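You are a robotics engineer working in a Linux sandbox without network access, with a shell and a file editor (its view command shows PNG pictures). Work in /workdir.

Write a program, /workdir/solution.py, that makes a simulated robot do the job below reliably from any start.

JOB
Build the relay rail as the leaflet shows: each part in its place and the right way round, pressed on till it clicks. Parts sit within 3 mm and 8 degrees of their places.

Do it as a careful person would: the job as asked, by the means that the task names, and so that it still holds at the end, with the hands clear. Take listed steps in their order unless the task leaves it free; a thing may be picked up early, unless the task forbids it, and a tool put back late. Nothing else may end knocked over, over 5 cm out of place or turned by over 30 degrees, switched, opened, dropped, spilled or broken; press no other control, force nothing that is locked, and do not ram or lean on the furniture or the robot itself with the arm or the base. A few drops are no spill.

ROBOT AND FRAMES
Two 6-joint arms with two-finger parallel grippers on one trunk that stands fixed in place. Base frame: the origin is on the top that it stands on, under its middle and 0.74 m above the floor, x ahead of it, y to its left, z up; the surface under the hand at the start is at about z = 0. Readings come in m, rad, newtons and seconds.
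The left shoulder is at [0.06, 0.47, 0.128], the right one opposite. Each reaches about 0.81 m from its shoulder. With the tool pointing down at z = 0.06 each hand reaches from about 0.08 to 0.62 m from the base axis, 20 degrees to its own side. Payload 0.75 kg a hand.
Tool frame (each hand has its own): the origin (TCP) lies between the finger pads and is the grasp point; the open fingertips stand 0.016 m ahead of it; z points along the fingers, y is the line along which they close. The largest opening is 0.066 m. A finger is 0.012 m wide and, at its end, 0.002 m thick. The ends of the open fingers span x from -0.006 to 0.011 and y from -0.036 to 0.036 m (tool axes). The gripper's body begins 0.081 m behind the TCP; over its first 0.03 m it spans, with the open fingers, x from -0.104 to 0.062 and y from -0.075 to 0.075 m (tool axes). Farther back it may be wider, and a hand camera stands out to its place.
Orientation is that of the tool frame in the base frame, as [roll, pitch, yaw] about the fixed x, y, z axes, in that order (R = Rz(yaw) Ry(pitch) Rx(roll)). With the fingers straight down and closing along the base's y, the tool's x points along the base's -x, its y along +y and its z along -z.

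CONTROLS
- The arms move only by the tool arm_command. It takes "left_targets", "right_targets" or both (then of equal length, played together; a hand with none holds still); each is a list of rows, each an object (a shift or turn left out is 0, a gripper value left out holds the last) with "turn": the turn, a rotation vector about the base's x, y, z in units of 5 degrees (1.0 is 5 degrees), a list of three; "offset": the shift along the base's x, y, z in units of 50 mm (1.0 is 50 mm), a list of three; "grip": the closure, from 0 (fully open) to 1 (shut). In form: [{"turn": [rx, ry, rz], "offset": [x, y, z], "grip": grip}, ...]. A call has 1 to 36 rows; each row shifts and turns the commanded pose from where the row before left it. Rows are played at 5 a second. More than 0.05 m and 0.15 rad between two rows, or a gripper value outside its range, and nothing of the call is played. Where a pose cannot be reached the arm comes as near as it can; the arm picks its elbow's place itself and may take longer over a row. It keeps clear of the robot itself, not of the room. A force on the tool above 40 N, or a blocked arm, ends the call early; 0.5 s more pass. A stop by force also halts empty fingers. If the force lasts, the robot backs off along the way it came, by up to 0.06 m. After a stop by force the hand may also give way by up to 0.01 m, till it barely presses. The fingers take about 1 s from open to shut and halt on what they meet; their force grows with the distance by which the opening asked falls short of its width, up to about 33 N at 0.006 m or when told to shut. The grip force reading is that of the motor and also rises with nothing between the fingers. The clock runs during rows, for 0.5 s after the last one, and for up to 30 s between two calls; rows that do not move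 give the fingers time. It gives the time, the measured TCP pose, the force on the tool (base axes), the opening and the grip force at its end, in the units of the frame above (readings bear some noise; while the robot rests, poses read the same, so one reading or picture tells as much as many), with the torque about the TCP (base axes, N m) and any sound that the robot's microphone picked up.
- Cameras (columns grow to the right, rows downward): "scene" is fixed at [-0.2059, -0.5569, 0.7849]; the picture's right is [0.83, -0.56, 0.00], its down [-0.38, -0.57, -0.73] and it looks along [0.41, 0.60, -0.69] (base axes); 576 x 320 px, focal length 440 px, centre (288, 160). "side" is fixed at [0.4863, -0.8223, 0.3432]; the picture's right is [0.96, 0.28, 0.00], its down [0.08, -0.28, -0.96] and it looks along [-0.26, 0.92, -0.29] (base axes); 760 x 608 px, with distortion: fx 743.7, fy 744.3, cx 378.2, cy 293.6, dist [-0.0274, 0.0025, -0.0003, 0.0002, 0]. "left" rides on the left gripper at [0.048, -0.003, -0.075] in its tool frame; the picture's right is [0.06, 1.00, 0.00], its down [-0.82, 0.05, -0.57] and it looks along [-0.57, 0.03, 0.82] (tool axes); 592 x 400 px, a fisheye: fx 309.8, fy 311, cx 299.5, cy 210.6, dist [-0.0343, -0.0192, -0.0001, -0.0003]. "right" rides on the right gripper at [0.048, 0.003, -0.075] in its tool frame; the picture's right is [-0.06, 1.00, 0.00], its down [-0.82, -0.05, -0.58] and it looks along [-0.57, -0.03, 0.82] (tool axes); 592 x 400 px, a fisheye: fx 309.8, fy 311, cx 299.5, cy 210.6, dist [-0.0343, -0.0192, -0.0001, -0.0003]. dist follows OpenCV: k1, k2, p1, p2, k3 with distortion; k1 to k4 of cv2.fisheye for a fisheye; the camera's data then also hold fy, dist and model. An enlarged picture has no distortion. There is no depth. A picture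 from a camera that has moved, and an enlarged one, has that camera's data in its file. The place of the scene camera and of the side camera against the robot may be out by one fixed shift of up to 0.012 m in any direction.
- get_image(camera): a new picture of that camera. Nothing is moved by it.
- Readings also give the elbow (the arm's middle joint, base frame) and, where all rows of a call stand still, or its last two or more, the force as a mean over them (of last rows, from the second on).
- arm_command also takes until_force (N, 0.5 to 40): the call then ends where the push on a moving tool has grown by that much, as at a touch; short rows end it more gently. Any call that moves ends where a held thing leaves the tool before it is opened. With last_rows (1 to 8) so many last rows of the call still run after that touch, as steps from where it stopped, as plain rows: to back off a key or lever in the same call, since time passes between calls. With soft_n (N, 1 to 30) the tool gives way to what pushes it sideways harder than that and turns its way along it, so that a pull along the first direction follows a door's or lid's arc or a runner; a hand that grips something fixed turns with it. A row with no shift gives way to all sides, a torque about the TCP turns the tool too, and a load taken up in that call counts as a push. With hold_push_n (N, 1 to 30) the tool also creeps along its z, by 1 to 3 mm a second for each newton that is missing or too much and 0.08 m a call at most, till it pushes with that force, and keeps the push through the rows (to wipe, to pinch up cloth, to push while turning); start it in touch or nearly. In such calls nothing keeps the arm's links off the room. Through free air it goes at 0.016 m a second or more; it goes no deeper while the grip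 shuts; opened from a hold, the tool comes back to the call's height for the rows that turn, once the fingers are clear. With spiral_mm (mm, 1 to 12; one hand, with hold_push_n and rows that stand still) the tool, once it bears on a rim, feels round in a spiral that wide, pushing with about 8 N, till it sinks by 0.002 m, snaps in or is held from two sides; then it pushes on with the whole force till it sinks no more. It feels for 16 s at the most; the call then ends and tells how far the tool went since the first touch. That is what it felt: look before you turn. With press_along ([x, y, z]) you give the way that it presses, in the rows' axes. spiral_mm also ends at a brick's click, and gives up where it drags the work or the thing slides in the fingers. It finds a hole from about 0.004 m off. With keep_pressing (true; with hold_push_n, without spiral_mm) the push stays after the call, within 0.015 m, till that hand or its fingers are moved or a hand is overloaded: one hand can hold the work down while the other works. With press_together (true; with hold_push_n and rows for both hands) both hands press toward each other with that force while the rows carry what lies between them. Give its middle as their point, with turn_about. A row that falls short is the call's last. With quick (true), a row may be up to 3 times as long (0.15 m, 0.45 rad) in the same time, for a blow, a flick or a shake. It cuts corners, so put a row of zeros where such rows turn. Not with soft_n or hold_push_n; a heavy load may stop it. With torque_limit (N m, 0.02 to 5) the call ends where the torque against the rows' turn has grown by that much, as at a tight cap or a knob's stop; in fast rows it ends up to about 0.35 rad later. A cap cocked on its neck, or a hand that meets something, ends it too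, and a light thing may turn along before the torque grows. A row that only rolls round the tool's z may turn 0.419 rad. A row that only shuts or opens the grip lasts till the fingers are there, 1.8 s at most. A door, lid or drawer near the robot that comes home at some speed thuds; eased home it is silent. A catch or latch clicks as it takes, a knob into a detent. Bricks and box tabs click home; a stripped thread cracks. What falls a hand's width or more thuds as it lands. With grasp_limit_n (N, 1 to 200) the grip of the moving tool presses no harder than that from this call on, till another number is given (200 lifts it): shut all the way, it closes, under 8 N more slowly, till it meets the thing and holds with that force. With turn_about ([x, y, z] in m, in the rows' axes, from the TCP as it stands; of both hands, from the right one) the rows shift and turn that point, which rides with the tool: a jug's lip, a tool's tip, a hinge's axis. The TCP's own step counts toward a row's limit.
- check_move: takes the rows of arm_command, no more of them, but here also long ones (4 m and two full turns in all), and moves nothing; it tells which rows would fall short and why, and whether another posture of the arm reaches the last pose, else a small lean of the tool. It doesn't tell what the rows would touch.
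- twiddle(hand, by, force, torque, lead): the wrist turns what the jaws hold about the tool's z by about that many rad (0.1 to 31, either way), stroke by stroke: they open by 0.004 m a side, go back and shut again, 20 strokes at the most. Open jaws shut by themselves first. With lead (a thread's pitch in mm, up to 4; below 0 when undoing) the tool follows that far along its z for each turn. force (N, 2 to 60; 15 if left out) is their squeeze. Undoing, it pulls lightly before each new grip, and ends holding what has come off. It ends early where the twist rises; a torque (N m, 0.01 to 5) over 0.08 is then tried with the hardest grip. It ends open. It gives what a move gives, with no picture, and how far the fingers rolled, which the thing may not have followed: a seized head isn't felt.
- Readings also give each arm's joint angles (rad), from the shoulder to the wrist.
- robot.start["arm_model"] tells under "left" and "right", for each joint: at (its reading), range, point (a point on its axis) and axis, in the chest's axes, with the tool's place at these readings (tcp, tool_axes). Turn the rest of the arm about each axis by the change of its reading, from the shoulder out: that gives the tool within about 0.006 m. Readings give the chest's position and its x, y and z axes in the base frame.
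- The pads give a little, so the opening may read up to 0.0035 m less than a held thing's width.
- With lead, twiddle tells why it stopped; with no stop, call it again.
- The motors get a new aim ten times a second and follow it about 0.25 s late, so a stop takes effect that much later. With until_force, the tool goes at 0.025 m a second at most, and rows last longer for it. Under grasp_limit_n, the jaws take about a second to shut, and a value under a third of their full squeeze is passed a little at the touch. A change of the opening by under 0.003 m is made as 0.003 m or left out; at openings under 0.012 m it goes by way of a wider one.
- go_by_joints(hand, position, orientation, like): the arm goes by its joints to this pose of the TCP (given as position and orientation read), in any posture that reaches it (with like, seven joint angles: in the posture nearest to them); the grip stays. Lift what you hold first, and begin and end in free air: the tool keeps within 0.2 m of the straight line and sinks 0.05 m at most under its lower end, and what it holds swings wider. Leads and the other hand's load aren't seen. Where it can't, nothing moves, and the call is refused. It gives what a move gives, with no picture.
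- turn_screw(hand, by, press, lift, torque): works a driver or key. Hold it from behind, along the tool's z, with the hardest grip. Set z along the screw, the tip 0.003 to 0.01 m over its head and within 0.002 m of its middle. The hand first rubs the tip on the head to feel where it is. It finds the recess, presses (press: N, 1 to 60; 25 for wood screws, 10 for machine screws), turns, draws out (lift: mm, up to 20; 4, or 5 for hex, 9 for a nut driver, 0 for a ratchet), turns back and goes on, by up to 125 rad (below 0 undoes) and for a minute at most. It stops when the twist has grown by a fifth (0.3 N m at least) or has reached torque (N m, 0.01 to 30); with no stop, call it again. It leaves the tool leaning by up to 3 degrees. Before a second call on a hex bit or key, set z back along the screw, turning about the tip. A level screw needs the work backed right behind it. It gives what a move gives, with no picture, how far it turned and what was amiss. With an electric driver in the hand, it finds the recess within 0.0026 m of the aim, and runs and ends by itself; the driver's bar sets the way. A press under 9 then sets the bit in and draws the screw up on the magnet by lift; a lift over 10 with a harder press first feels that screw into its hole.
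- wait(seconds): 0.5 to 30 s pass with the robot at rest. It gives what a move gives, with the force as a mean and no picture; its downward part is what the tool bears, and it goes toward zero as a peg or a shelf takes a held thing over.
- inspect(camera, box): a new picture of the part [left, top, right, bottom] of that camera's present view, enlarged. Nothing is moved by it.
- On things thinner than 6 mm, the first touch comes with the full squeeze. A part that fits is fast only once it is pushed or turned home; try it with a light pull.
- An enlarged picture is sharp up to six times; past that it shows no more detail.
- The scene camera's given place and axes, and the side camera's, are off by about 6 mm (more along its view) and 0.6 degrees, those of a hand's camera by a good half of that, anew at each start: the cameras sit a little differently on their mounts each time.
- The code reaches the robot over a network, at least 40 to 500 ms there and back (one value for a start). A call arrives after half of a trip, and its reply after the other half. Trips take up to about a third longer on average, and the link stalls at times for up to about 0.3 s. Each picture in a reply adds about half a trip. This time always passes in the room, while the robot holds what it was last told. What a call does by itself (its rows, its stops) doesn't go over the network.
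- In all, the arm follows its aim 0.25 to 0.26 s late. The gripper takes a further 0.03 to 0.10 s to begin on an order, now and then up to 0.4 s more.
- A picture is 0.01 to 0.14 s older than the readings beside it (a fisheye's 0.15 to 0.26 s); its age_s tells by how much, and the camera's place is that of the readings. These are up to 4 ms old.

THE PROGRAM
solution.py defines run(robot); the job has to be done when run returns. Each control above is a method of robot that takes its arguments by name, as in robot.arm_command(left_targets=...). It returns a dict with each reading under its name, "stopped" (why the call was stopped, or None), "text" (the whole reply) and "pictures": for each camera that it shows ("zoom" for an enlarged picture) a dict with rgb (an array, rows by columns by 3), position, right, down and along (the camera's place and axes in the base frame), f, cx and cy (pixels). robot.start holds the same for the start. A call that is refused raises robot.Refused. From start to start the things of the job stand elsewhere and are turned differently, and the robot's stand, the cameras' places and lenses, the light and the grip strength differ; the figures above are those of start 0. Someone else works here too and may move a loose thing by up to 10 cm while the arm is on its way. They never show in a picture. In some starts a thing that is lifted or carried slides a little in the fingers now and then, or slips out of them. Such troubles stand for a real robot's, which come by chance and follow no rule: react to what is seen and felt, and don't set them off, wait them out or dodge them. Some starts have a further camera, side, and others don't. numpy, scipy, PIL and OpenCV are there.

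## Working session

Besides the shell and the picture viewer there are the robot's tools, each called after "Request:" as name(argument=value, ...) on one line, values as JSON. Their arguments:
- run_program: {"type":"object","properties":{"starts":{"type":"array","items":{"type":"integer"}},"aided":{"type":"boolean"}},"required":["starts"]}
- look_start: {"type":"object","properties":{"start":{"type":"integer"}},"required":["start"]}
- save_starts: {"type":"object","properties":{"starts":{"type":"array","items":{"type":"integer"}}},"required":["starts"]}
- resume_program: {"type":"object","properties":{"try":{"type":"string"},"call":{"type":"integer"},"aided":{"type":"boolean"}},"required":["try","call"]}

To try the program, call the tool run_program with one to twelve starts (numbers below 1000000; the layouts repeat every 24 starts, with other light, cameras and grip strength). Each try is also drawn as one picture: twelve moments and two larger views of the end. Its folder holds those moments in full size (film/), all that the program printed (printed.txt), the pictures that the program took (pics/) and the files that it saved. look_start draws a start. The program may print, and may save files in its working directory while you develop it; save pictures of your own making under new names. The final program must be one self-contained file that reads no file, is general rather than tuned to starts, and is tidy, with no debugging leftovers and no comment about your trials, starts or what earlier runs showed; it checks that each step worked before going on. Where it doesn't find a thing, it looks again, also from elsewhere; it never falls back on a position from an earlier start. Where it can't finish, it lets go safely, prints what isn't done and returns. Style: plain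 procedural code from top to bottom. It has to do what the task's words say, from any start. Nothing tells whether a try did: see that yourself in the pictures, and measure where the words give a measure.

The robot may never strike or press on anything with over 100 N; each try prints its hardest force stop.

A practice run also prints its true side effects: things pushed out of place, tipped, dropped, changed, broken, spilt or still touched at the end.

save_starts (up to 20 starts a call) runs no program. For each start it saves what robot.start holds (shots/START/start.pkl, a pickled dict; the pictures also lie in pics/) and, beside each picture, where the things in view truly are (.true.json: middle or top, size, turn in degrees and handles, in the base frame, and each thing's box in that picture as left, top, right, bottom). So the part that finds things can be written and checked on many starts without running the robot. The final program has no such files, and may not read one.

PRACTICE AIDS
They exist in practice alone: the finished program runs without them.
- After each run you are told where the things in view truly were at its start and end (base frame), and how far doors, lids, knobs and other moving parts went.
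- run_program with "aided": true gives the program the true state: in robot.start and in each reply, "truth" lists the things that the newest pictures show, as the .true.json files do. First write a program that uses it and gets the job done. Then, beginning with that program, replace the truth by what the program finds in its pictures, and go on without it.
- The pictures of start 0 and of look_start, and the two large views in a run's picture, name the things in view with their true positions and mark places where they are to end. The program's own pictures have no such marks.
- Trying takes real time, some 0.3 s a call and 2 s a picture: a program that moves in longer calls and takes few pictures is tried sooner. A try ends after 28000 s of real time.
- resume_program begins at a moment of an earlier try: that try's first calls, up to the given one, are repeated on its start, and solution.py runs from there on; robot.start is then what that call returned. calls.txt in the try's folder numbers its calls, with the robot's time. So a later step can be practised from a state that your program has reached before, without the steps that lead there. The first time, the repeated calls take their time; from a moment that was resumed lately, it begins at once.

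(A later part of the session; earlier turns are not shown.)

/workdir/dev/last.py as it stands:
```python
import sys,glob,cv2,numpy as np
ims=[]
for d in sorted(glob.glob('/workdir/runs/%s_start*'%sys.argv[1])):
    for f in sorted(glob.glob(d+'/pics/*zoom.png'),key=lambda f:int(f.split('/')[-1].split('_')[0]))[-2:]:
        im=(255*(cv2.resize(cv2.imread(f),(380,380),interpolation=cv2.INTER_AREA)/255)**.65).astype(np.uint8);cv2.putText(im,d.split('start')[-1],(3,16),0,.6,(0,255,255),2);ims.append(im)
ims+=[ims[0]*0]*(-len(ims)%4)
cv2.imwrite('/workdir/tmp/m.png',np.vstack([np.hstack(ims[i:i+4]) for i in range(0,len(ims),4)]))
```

View /workdir/tmp/m.png

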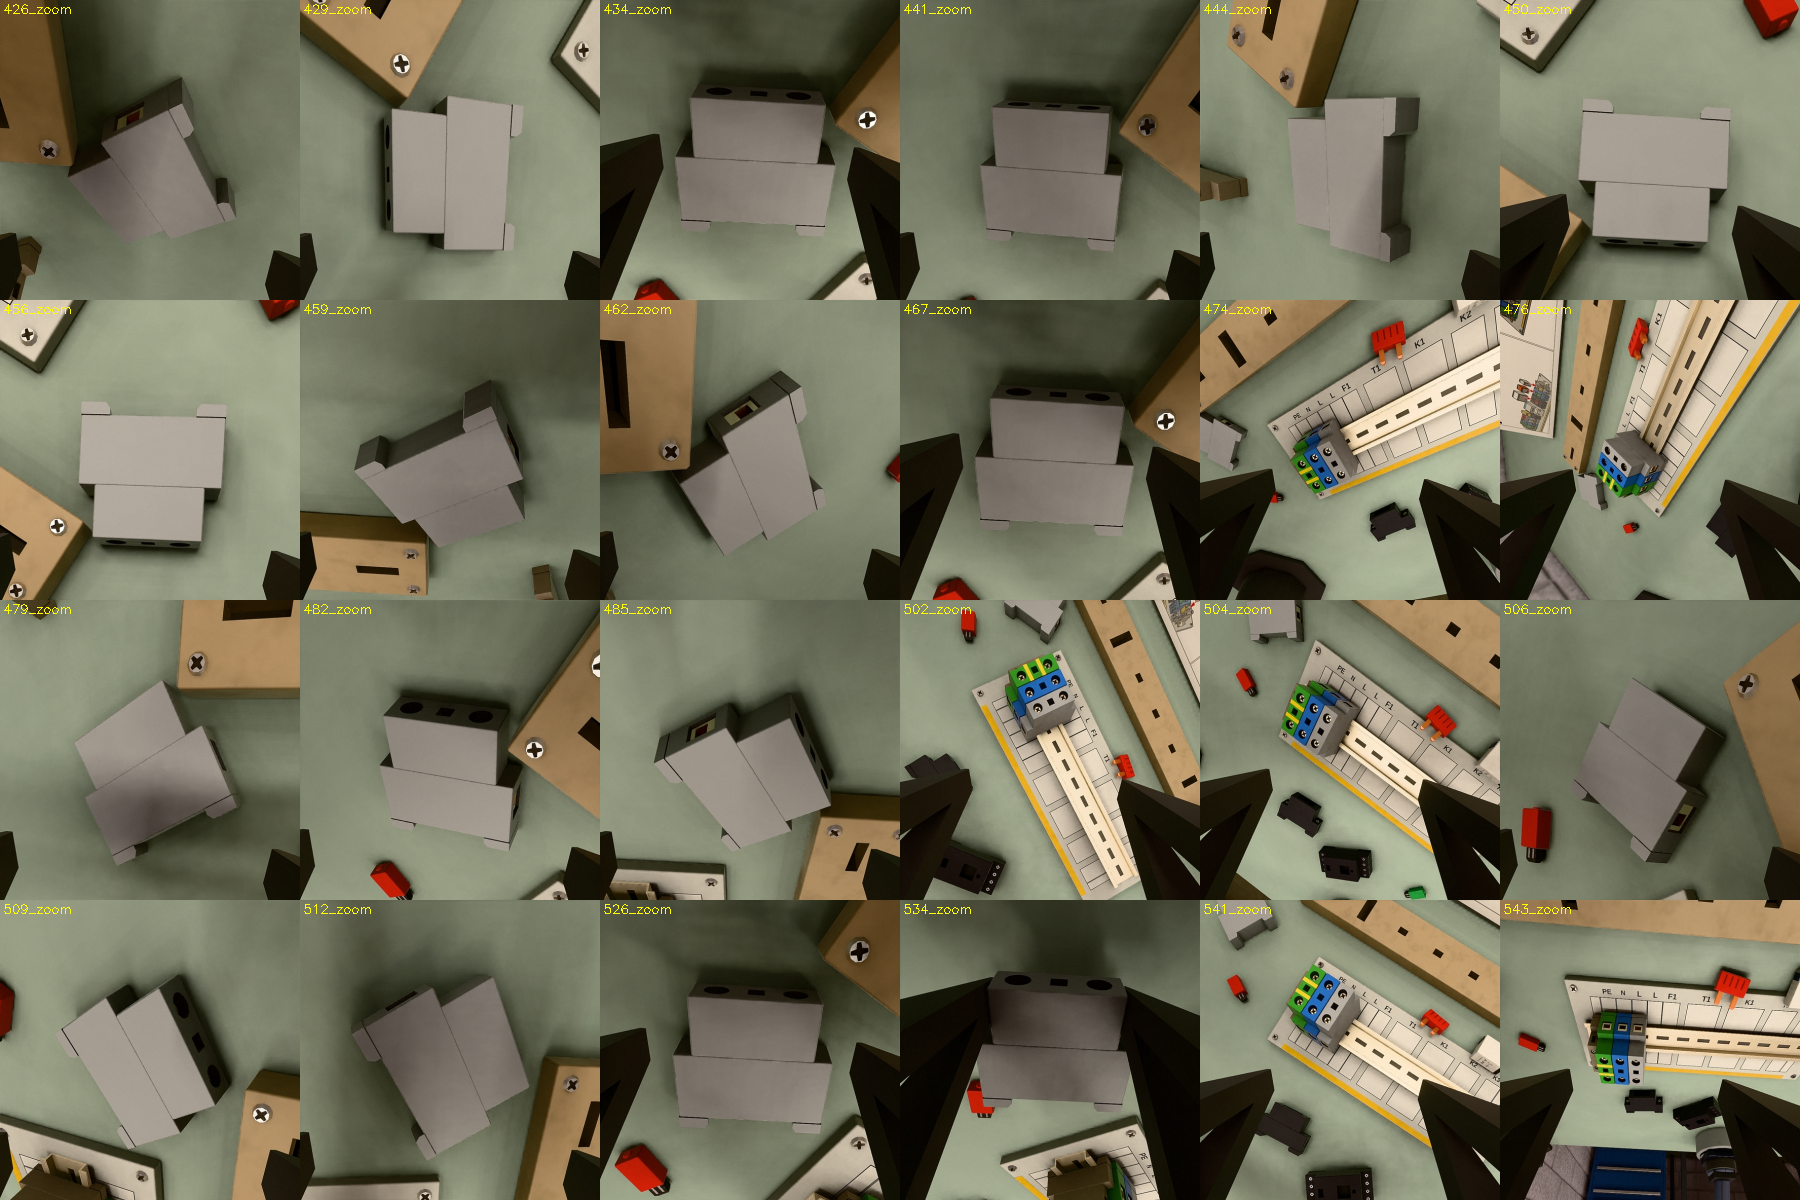

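Request:
run_program(starts=[168,169,170,171,172,173,190])

```text
start 168: the program ran to its end; ended at 2243 s after 1382 calls; force stops 0; side effects: none; picture: runs/036_start168/film.png
truly, at the start (base frame, m): end stop middle [0.198, 0.301, 0.021], turned -95.0 degrees; earth terminal middle [0.082, 0.091, 0.008], turned -105.0 degrees; neutral terminal middle [0.334, 0.183, 0.008], turned -103.0 degrees; line terminal middle [0.217, 0.193, 0.008], turned -110.0 degrees; line terminal middle [0.107, 0.254, 0.008], turned 138.0 degrees; fuse terminal middle [0.389, 0.287, 0.009], turned -159.0 degrees; rail power supply middle [0.11, -0.095, 0.018], turned -85.0 degrees; rail socket middle [0.309, -0.258, 0.016], turned 179.0 degrees; rail socket middle [0.217, -0.243, 0.016], turned 106.0 degrees; rail socket middle [0.361, -0.354, 0.01], turned -90.0 degrees; end stop middle [0.379, 0.389, 0.021], turned -69.0 degrees; terminal bridge middle [0.189, -0.017, 0.005], turned -104.0 degrees; fuse carrier middle [0.311, 0.047, 0.016], turned 91.0 degrees; lamp module middle [0.363, 0.048, 0.005], turned 107.0 degrees; lamp module middle [0.243, 0.055, 0.013], turned -36.0 degrees; lamp module middle [0.278, -0.06, 0.014], turned 1.0 degrees
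truly, at the end (base frame, m): end stop middle [0.275, 0.124, 0.032], turned 90.0 degrees; earth terminal middle [0.275, 0.111, 0.039], turned -90.0 degrees; neutral terminal middle [0.275, 0.095, 0.039], turned -90.0 degrees; line terminal middle [0.275, 0.078, 0.039], turned 90.0 degrees; line terminal middle [0.275, 0.062, 0.039], turned -90.0 degrees; fuse terminal middle [0.275, 0.044, 0.034], turned 90.0 degrees; rail power supply middle [0.275, 0.009, 0.041], turned -90.0 degrees; rail socket middle [0.275, -0.036, 0.027], turned -90.0 degrees; rail socket middle [0.275, -0.077, 0.027], turned -90.0 degrees; rail socket middle [0.275, -0.109, 0.027], turned -90.0 degrees; end stop middle [0.275, -0.124, 0.032], turned -90.0 degrees; terminal bridge middle [0.275, 0.07, 0.069], turned 90.0 degrees; fuse carrier middle [0.275, 0.044, 0.065], turned 90.0 degrees; lamp module middle [0.256, -0.036, 0.049], turned 90.0 degrees; lamp module middle [0.256, -0.077, 0.049], turned 90.0 degrees; lamp module middle [0.256, -0.108, 0.049], turned 90.0 degrees
The fuse terminal has slipped out of the fingers; it will be looked for.
The orange relay has slipped out of the fingers; it will be looked for.
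All parts are mounted.

start 169: the program ran to its end; ended at 2159 s after 1210 calls; force stops 0; side effects: none; picture: runs/036_start169/film.png
truly, at the start (base frame, m): end stop middle [0.352, 0.197, 0.021], turned -85.0 degrees; earth terminal middle [0.463, 0.346, 0.008], turned 5.0 degrees; neutral terminal middle [0.101, 0.32, 0.008], turned -36.0 degrees; line terminal middle [0.145, 0.21, 0.008], turned 146.0 degrees; line terminal middle [0.346, 0.407, 0.008], turned -80.0 degrees; fuse terminal middle [0.227, 0.408, 0.009], turned 67.0 degrees; rail power supply middle [0.167, -0.104, 0.018], turned -159.0 degrees; rail socket middle [0.281, -0.243, 0.016], turned 78.0 degrees; rail socket middle [0.152, -0.271, 0.016], turned 124.0 degrees; rail socket middle [0.365, -0.337, 0.01], turned -74.0 degrees; end stop middle [0.247, 0.293, 0.021], turned -67.0 degrees; terminal bridge middle [0.338, 0.316, 0.005], turned 51.0 degrees; fuse carrier middle [0.478, 0.272, 0.008], turned -149.0 degrees; lamp module middle [0.117, 0.059, 0.005], turned 37.0 degrees; lamp module middle [0.311, -0.109, 0.013], turned 99.0 degrees; lamp module middle [0.361, 0.057, 0.005], turned 138.0 degrees
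truly, at the end (base frame, m): end stop middle [0.275, 0.124, 0.032], turned 90.0 degrees; earth terminal middle [0.275, 0.111, 0.039], turned 90.0 degrees; neutral terminal middle [0.275, 0.095, 0.039], turned -90.0 degrees; line terminal middle [0.275, 0.062, 0.039], turned 90.0 degrees; line terminal middle [0.275, 0.078, 0.039], turned -90.0 degrees; fuse terminal middle [0.275, 0.044, 0.034], turned -90.0 degrees; rail power supply middle [0.275, 0.009, 0.041], turned -89.0 degrees; rail socket middle [0.275, -0.036, 0.027], turned -90.0 degrees; rail socket middle [0.275, -0.077, 0.027], turned -90.0 degrees; rail socket middle [0.275, -0.109, 0.027], turned -90.0 degrees; end stop middle [0.275, -0.124, 0.032], turned 90.0 degrees; terminal bridge middle [0.275, 0.07, 0.069], turned 90.0 degrees; fuse carrier middle [0.275, 0.044, 0.065], turned 91.0 degrees; lamp module middle [0.255, -0.036, 0.049], turned 89.0 degrees; lamp module middle [0.255, -0.076, 0.05], turned 91.0 degrees; lamp module middle [0.256, -0.109, 0.049], turned 90.0 degrees
The fuse terminal has slipped out of the fingers; it will be looked for.
All parts are mounted.

start 170: the program ran to its end; ended at 2144 s after 1271 calls; force stops 0; side effects: none; picture: runs/036_start170/film.png
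truly, at the start (base frame, m): end stop middle [0.081, 0.217, 0.021], turned -89.0 degrees; earth terminal middle [0.219, 0.282, 0.008], turned -113.0 degrees; neutral terminal middle [0.104, 0.1, 0.008], turned -17.0 degrees; line terminal middle [0.431, 0.338, 0.008], turned -95.0 degrees; line terminal middle [0.308, 0.346, 0.008], turned -91.0 degrees; fuse terminal middle [0.108, 0.307, 0.009], turned -33.0 degrees; rail power supply middle [0.155, -0.162, 0.018], turned 70.0 degrees; rail socket middle [0.347, -0.307, 0.016], turned 69.0 degrees; rail socket middle [0.212, -0.331, 0.016], turned 95.0 degrees; rail socket middle [0.379, -0.207, 0.01], turned -89.0 degrees; end stop middle [0.277, 0.433, 0.021], turned -82.0 degrees; terminal bridge middle [0.302, -0.058, 0.005], turned 74.0 degrees; fuse carrier middle [0.183, 0.085, 0.016], turned 59.0 degrees; lamp module middle [0.257, -0.002, 0.013], turned 24.0 degrees; lamp module middle [0.31, -0.119, 0.005], turned 145.0 degrees; lamp module middle [0.375, 0.331, 0.005], turned -2.0 degrees
truly, at the end (base frame, m): end stop middle [0.225, 0.174, 0.032], turned 90.0 degrees; earth terminal middle [0.225, 0.161, 0.039], turned 90.0 degrees; neutral terminal middle [0.225, 0.144, 0.039], turned 90.0 degrees; line terminal middle [0.225, 0.128, 0.039], turned -91.0 degrees; line terminal middle [0.225, 0.112, 0.039], turned 90.0 degrees; fuse terminal middle [0.225, 0.094, 0.034], turned 90.0 degrees; rail power supply middle [0.225, 0.059, 0.041], turned -90.0 degrees; rail socket middle [0.225, 0.014, 0.027], turned -90.0 degrees; rail socket middle [0.225, -0.027, 0.027], turned -90.0 degrees; rail socket middle [0.225, -0.059, 0.027], turned -90.0 degrees; end stop middle [0.225, -0.074, 0.032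], turned 90.0 degrees; terminal bridge middle [0.225, 0.12, 0.069], turned 90.0 degrees; fuse carrier middle [0.225, 0.094, 0.065], turned -90.0 degrees; lamp module middle [0.205, 0.014, 0.05], turned -90.0 degrees; lamp module middle [0.205, -0.027, 0.05], turned -90.0 degrees; lamp module middle [0.206, -0.058, 0.049], turned 90.0 degrees
All parts are mounted.

start 171: the program ran to its end; ended at 2267 s after 1338 calls; force stops 0; side effects: none; picture: runs/036_start171/film.png
truly, at the start (base frame, m): end stop middle [0.326, 0.256, 0.021], turned -78.0 degrees; earth terminal middle [0.166, 0.334, 0.008], turned 106.0 degrees; neutral terminal middle [0.418, 0.261, 0.008], turned -129.0 degrees; line terminal middle [0.047, 0.206, 0.008], turned 160.0 degrees; line terminal middle [0.281, 0.425, 0.008], turned 119.0 degrees; fuse terminal middle [0.143, 0.166, 0.009], turned 158.0 degrees; rail power supply middle [0.117, 0.056, 0.018], turned 144.0 degrees; rail socket middle [0.481, -0.325, 0.016], turned 6.0 degrees; rail socket middle [0.22, -0.215, 0.016], turned -112.0 degrees; rail socket middle [0.252, -0.337, 0.01], turned 61.0 degrees; end stop middle [0.335, 0.327, 0.021], turned -104.0 degrees; terminal bridge middle [0.268, 0.331, 0.005], turned -117.0 degrees; fuse carrier middle [0.367, 0.47, 0.008], turned -101.0 degrees; lamp module middle [0.369, -0.226, 0.005], turned -147.0 degrees; lamp module middle [0.271, -0.092, 0.014], turned -4.0 degrees; lamp module middle [0.334, 0.199, 0.005], turned 125.0 degrees
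truly, at the end (base frame, m): end stop middle [0.275, -0.124, 0.032], turned 90.0 degrees; earth terminal middle [0.275, 0.111, 0.039], turned -90.0 degrees; neutral terminal middle [0.275, 0.094, 0.039], turned -90.0 degrees; line terminal middle [0.275, 0.062, 0.039], turned -90.0 degrees; line terminal middle [0.275, 0.078, 0.039], turned -90.0 degrees; fuse terminal middle [0.275, 0.044, 0.034], turned -90.0 degrees; rail power supply middle [0.275, 0.009, 0.041], turned -90.0 degrees; rail socket middle [0.275, -0.036, 0.027], turned -90.0 degrees; rail socket middle [0.275, -0.077, 0.027], turned -90.0 degrees; rail socket middle [0.275, -0.109, 0.027], turned -91.0 degrees; end stop middle [0.275, 0.124, 0.032], turned 91.0 degrees; terminal bridge middle [0.275, 0.07, 0.069], turned 90.0 degrees; fuse carrier middle [0.275, 0.044, 0.065], turned 90.0 degrees; lamp module middle [0.255, -0.035, 0.049], turned 90.0 degrees; lamp module middle [0.256, -0.076, 0.05], turned 90.0 degrees; lamp module middle [0.255, -0.109, 0.049], turned 89.0 degrees
All parts are mounted.

start 172: the program ran to its end; ended at 1917 s after 1101 calls; force stops 0; side effects: none; picture: runs/036_start172/film.png
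truly, at the start (base frame, m): end stop middle [0.308, 0.234, 0.021], turned -79.0 degrees; earth terminal middle [0.146, 0.004, 0.008], turned -93.0 degrees; neutral terminal middle [0.076, 0.209, 0.008], turned -35.0 degrees; line terminal middle [0.445, 0.263, 0.008], turned 77.0 degrees; line terminal middle [0.433, 0.352, 0.008], turned 109.0 degrees; fuse terminal middle [0.12, 0.327, 0.009], turned -82.0 degrees; rail power supply middle [0.075, -0.196, 0.018], turned 163.0 degrees; rail socket middle [0.458, -0.353, 0.016], turned -125.0 degrees; rail socket middle [0.271, -0.348, 0.016], turned 127.0 degrees; rail socket middle [0.186, -0.259, 0.01], turned -66.0 degrees; end stop middle [0.292, 0.333, 0.021], turned -106.0 degrees; terminal bridge middle [0.216, 0.295, 0.005], turned -55.0 degrees; fuse carrier middle [0.36, 0.134, 0.008], turned 178.0 degrees; lamp module middle [0.371, 0.232, 0.005], turned 11.0 degrees; lamp module middle [0.345, -0.213, 0.005], turned 30.0 degrees; lamp module middle [0.095, -0.056, 0.005], turned 93.0 degrees
truly, at the end (base frame, m): end stop middle [0.275, -0.124, 0.032], turned 90.0 degrees; earth terminal middle [0.275, 0.111, 0.039], turned 90.0 degrees; neutral terminal middle [0.275, 0.095, 0.039], turned -90.0 degrees; line terminal middle [0.275, 0.062, 0.039], turned -90.0 degrees; line terminal middle [0.275, 0.078, 0.039], turned 90.0 degrees; fuse terminal middle [0.275, 0.044, 0.034], turned -90.0 degrees; rail power supply middle [0.275, 0.009, 0.041], turned -90.0 degrees; rail socket middle [0.275, -0.036, 0.027], turned -90.0 degrees; rail socket middle [0.275, -0.077, 0.027], turned -90.0 degrees; rail socket middle [0.275, -0.109, 0.027], turned -90.0 degrees; end stop middle [0.275, 0.124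, 0.032], turned -91.0 degrees; terminal bridge middle [0.275, 0.07, 0.069], turned -90.0 degrees; fuse carrier middle [0.275, 0.044, 0.064], turned 90.0 degrees; lamp module middle [0.256, -0.036, 0.05], turned 89.0 degrees; lamp module middle [0.256, -0.076, 0.049], turned -90.0 degrees; lamp module middle [0.256, -0.109, 0.049], turned 90.0 degrees
All parts are mounted.

start 173: the program ran to its end; ended at 2420 s after 1196 calls; force stops 0; side effects: none; picture: runs/036_start173/film.png
truly, at the start (base frame, m): end stop middle [0.207, 0.313, 0.021], turned -58.0 degrees; earth terminal middle [0.359, 0.253, 0.008], turned 140.0 degrees; neutral terminal middle [0.502, 0.278, 0.008], turned 91.0 degrees; line terminal middle [0.35, 0.179, 0.028], turned 79.0 degrees; line terminal middle [0.23, 0.424, 0.008], turned -127.0 degrees; fuse terminal middle [0.147, 0.043, 0.009], turned -9.0 degrees; rail power supply middle [0.126, -0.074, 0.018], turned -71.0 degrees; rail socket middle [0.362, -0.321, 0.016], turned 17.0 degrees; rail socket middle [0.086, -0.318, 0.016], turned -38.0 degrees; rail socket middle [0.198, -0.195, 0.01], turned -79.0 degrees; end stop middle [0.324, 0.342, 0.021], turned -106.0 degrees; terminal bridge middle [0.452, 0.361, 0.005], turned 86.0 degrees; fuse carrier middle [0.375, 0.417, 0.008], turned 124.0 degrees; lamp module middle [0.246, -0.078, 0.013], turned -27.0 degrees; lamp module middle [0.272, 0.221, 0.005], turned 31.0 degrees; lamp module middle [0.363, 0.088, 0.005], turned 175.0 degrees
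truly, at the end (base frame, m): end stop middle [0.275, -0.124, 0.032], turned 90.0 degrees; earth terminal middle [0.275, 0.111, 0.039], turned -90.0 degrees; neutral terminal middle [0.275, 0.094, 0.039], turned -90.0 degrees; line terminal middle [0.275, 0.062, 0.039], turned 90.0 degrees; line terminal middle [0.275, 0.078, 0.039], turned -90.0 degrees; fuse terminal middle [0.275, 0.044, 0.034], turned -90.0 degrees; rail power supply middle [0.275, 0.009, 0.041], turned -90.0 degrees; rail socket middle [0.275, -0.036, 0.027], turned -90.0 degrees; rail socket middle [0.275, -0.077, 0.027], turned -90.0 degrees; rail socket middle [0.275, -0.109, 0.027], turned -90.0 degrees; end stop middle [0.275, 0.124, 0.032], turned -90.0 degrees; terminal bridge middle [0.275, 0.07, 0.069], turned 90.0 degrees; fuse carrier middle [0.275, 0.044, 0.065], turned 90.0 degrees; lamp module middle [0.255, -0.036, 0.049], turned 91.0 degrees; lamp module middle [0.256, -0.076, 0.049], turned 91.0 degrees; lamp module middle [0.255, -0.109, 0.05], turned 90.0 degrees
The line terminal has slipped out of the fingers; it will be looked for.
All parts are mounted.

start 190: the program ran to its end; ended at 2009 s after 1187 calls; force stops 0; side effects: none; picture: runs/036_start190/film.png
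truly, at the start (base frame, m): end stop middle [0.202, 0.404, 0.021], turned -108.0 degrees; earth terminal middle [0.197, 0.551, 0.008], turned 51.0 degrees; neutral terminal middle [0.318, 0.525, 0.008], turned -179.0 degrees; line terminal middle [0.15, 0.323, 0.008], turned -74.0 degrees; line terminal middle [0.349, 0.324, 0.008], turned 31.0 degrees; fuse terminal middle [0.137, 0.172, 0.009], turned 7.0 degrees; rail power supply middle [0.46, -0.245, 0.018], turned -72.0 degrees; rail socket middle [0.114, 0.073, 0.016], turned -142.0 degrees; rail socket middle [0.187, -0.221, 0.016], turned -163.0 degrees; rail socket middle [0.277, -0.16, 0.01], turned 106.0 degrees; end stop middle [0.437, 0.39, 0.021], turned -65.0 degrees; terminal bridge middle [0.337, 0.09, 0.012], turned 80.0 degrees; fuse carrier middle [0.368, -0.138, 0.008], turned 11.0 degrees; lamp module middle [0.239, 0.212, 0.013], turned 61.0 degrees; lamp module middle [0.243, 0.162, 0.013], turned 177.0 degrees; lamp module middle [0.454, -0.038, 0.005], turned -85.0 degrees
truly, at the end (base frame, m): end stop middle [0.275, -0.024, 0.032], turned 90.0 degrees; earth terminal middle [0.275, 0.211, 0.039], turned -91.0 degrees; neutral terminal middle [0.275, 0.195, 0.039], turned -91.0 degrees; line terminal middle [0.275, 0.162, 0.039], turned -90.0 degrees; line terminal middle [0.275, 0.178, 0.039], turned -90.0 degrees; fuse terminal middle [0.275, 0.144, 0.034], turned -90.0 degrees; rail power supply middle [0.275, 0.109, 0.041], turned -90.0 degrees; rail socket middle [0.275, 0.064, 0.027], turned -90.0 degrees; rail socket middle [0.275, 0.023, 0.027], turned -90.0 degrees; rail socket middle [0.275, -0.009, 0.027], turned -91.0 degrees; end stop middle [0.275, 0.224, 0.032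], turned 90.0 degrees; terminal bridge middle [0.275, 0.17, 0.069], turned 89.0 degrees; fuse carrier middle [0.275, 0.144, 0.065], turned -90.0 degrees; lamp module middle [0.255, 0.064, 0.049], turned 89.0 degrees; lamp module middle [0.256, 0.023, 0.049], turned 90.0 degrees; lamp module middle [0.256, -0.008, 0.049], turned 90.0 degrees
All parts are mounted.
```

```bash
cd /workdir; python dev/last.py 036; cmp solution.py tmp/final_035.py && echo same
```

```text
same
```

View /workdir/tmp/m.png

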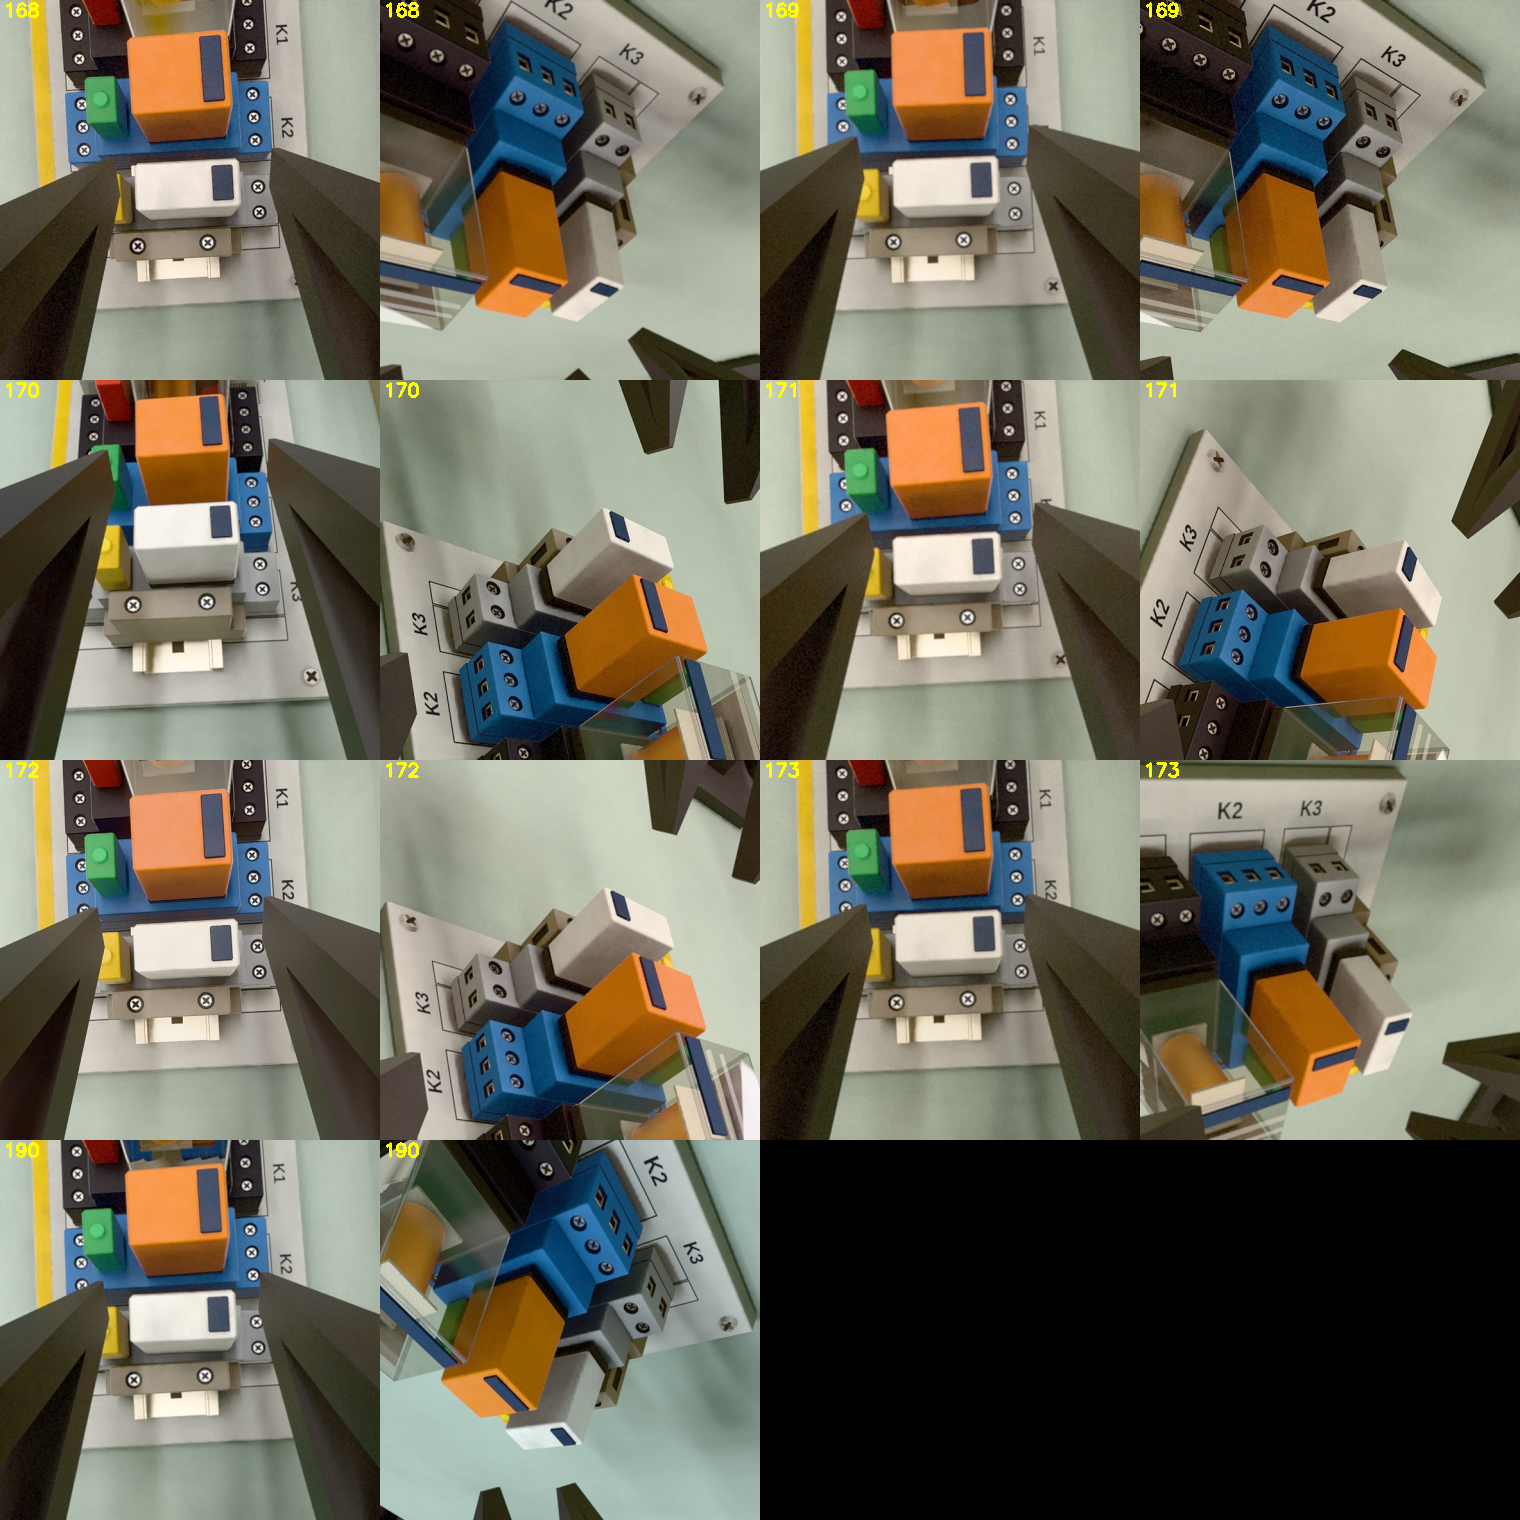

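View /workdir/runs/036_start168/film.png

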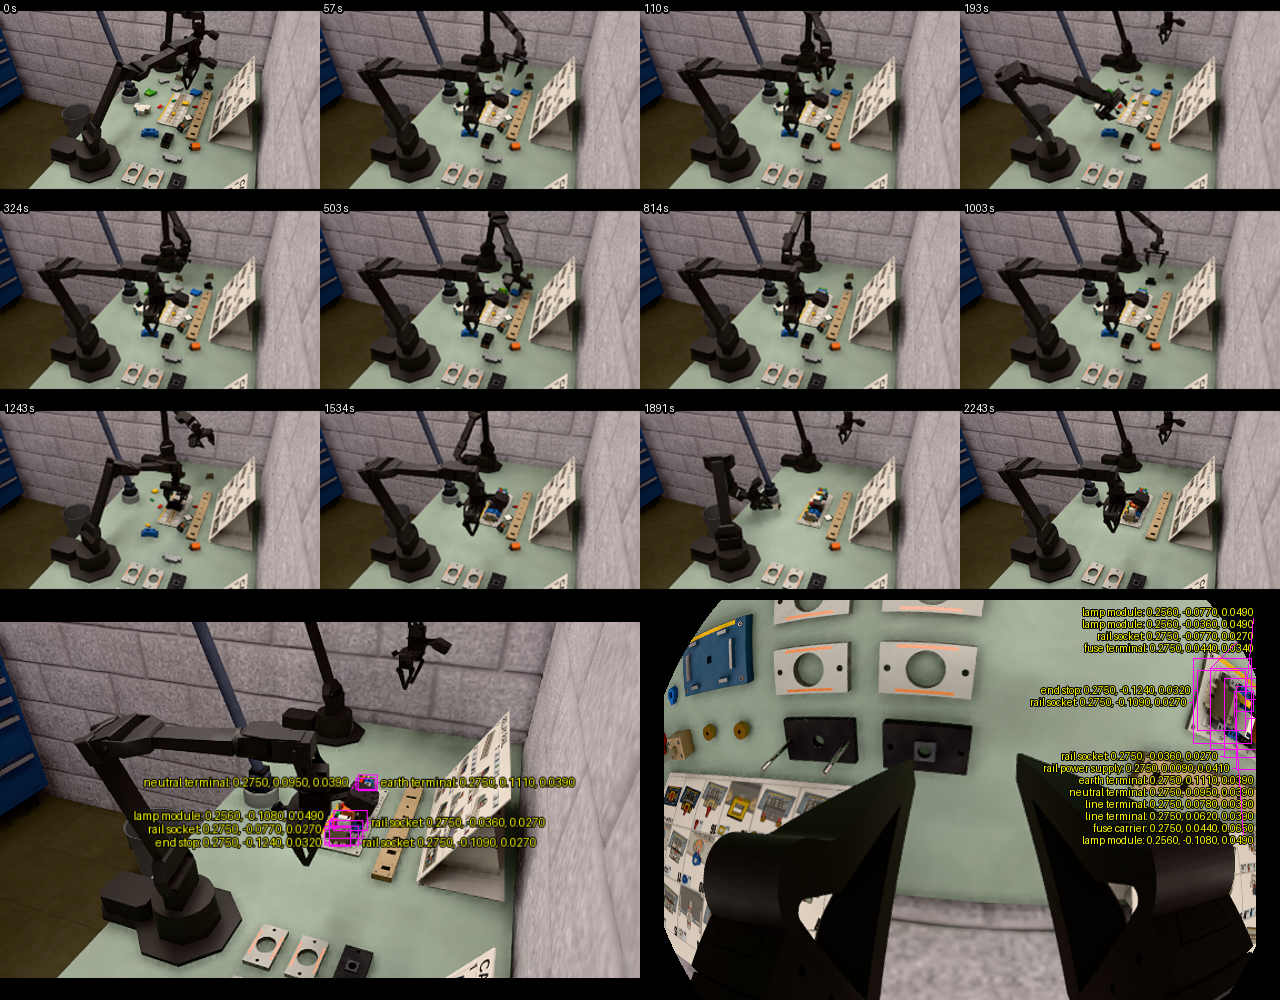

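```bash
cd /workdir && grep -H -v "All parts are mounted" runs/03[56]_start*/printed.txt; grep -l "All parts are mounted" runs/03[56]_start*/printed.txt | wc -l; for d in runs/03[56]_start*; do cmp -s $d/solution.py solution.py || echo differs $d; done; grep -n -i -E "DEV|\blog\(|open\(|pickle|imwrite|truth|\bstart [0-9]|trial|debug|TODO" solution.py; grep -n -E "^(import|from) " solution.py; sed -n 1,22p solution.py; python -m py_compile solution.py && echo compiles
```

```text
runs/035_start162/printed.txt:The line terminal has slipped out of the fingers; it will be looked for.
runs/035_start162/printed.txt:The clear relay has slipped out of the fingers; it will be looked for.
runs/035_start167/printed.txt:The white relay has slipped out of the fingers; it will be looked for.
runs/036_start168/printed.txt:The fuse terminal has slipped out of the fingers; it will be looked for.
runs/036_start168/printed.txt:The orange relay has slipped out of the fingers; it will be looked for.
runs/036_start169/printed.txt:The fuse terminal has slipped out of the fingers; it will be looked for.
runs/036_start173/printed.txt:The line terminal has slipped out of the fingers; it will be looked for.
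14
407:    return np.log(shares) @ TONE
1024:    redness, blueness = np.log(colours / colours[:, 1:2] / cast).T[::2]
6:import itertools
7:import re
9:import cv2
10:import numpy as np
11:from scipy.linalg import block_diag
12:from scipy.optimize import least_squares
13:from scipy.spatial import ConvexHull
"""Builds the relay rail: finds each part with the hand cameras, stands it up, and presses it into its place.

Lengths are in mm, angles in rad, and poses are 4 x 4 matrices. A part's own frame has x along the rail,
y toward the back of the plate and z up.
"""
import itertools
import re

import cv2
import numpy as np
from scipy.linalg import block_diag
from scipy.optimize import least_squares
from scipy.spatial import ConvexHull

cv2.setNumThreads(1)
DEG, UP = np.pi / 180, np.array([0, 0, 1.0])


# ---------------------------------------------------------------- geometry

def unit(v):
    return v / (np.linalg.norm(v, axis=-1, keepdims=True) + 1e-12)
compiles
```

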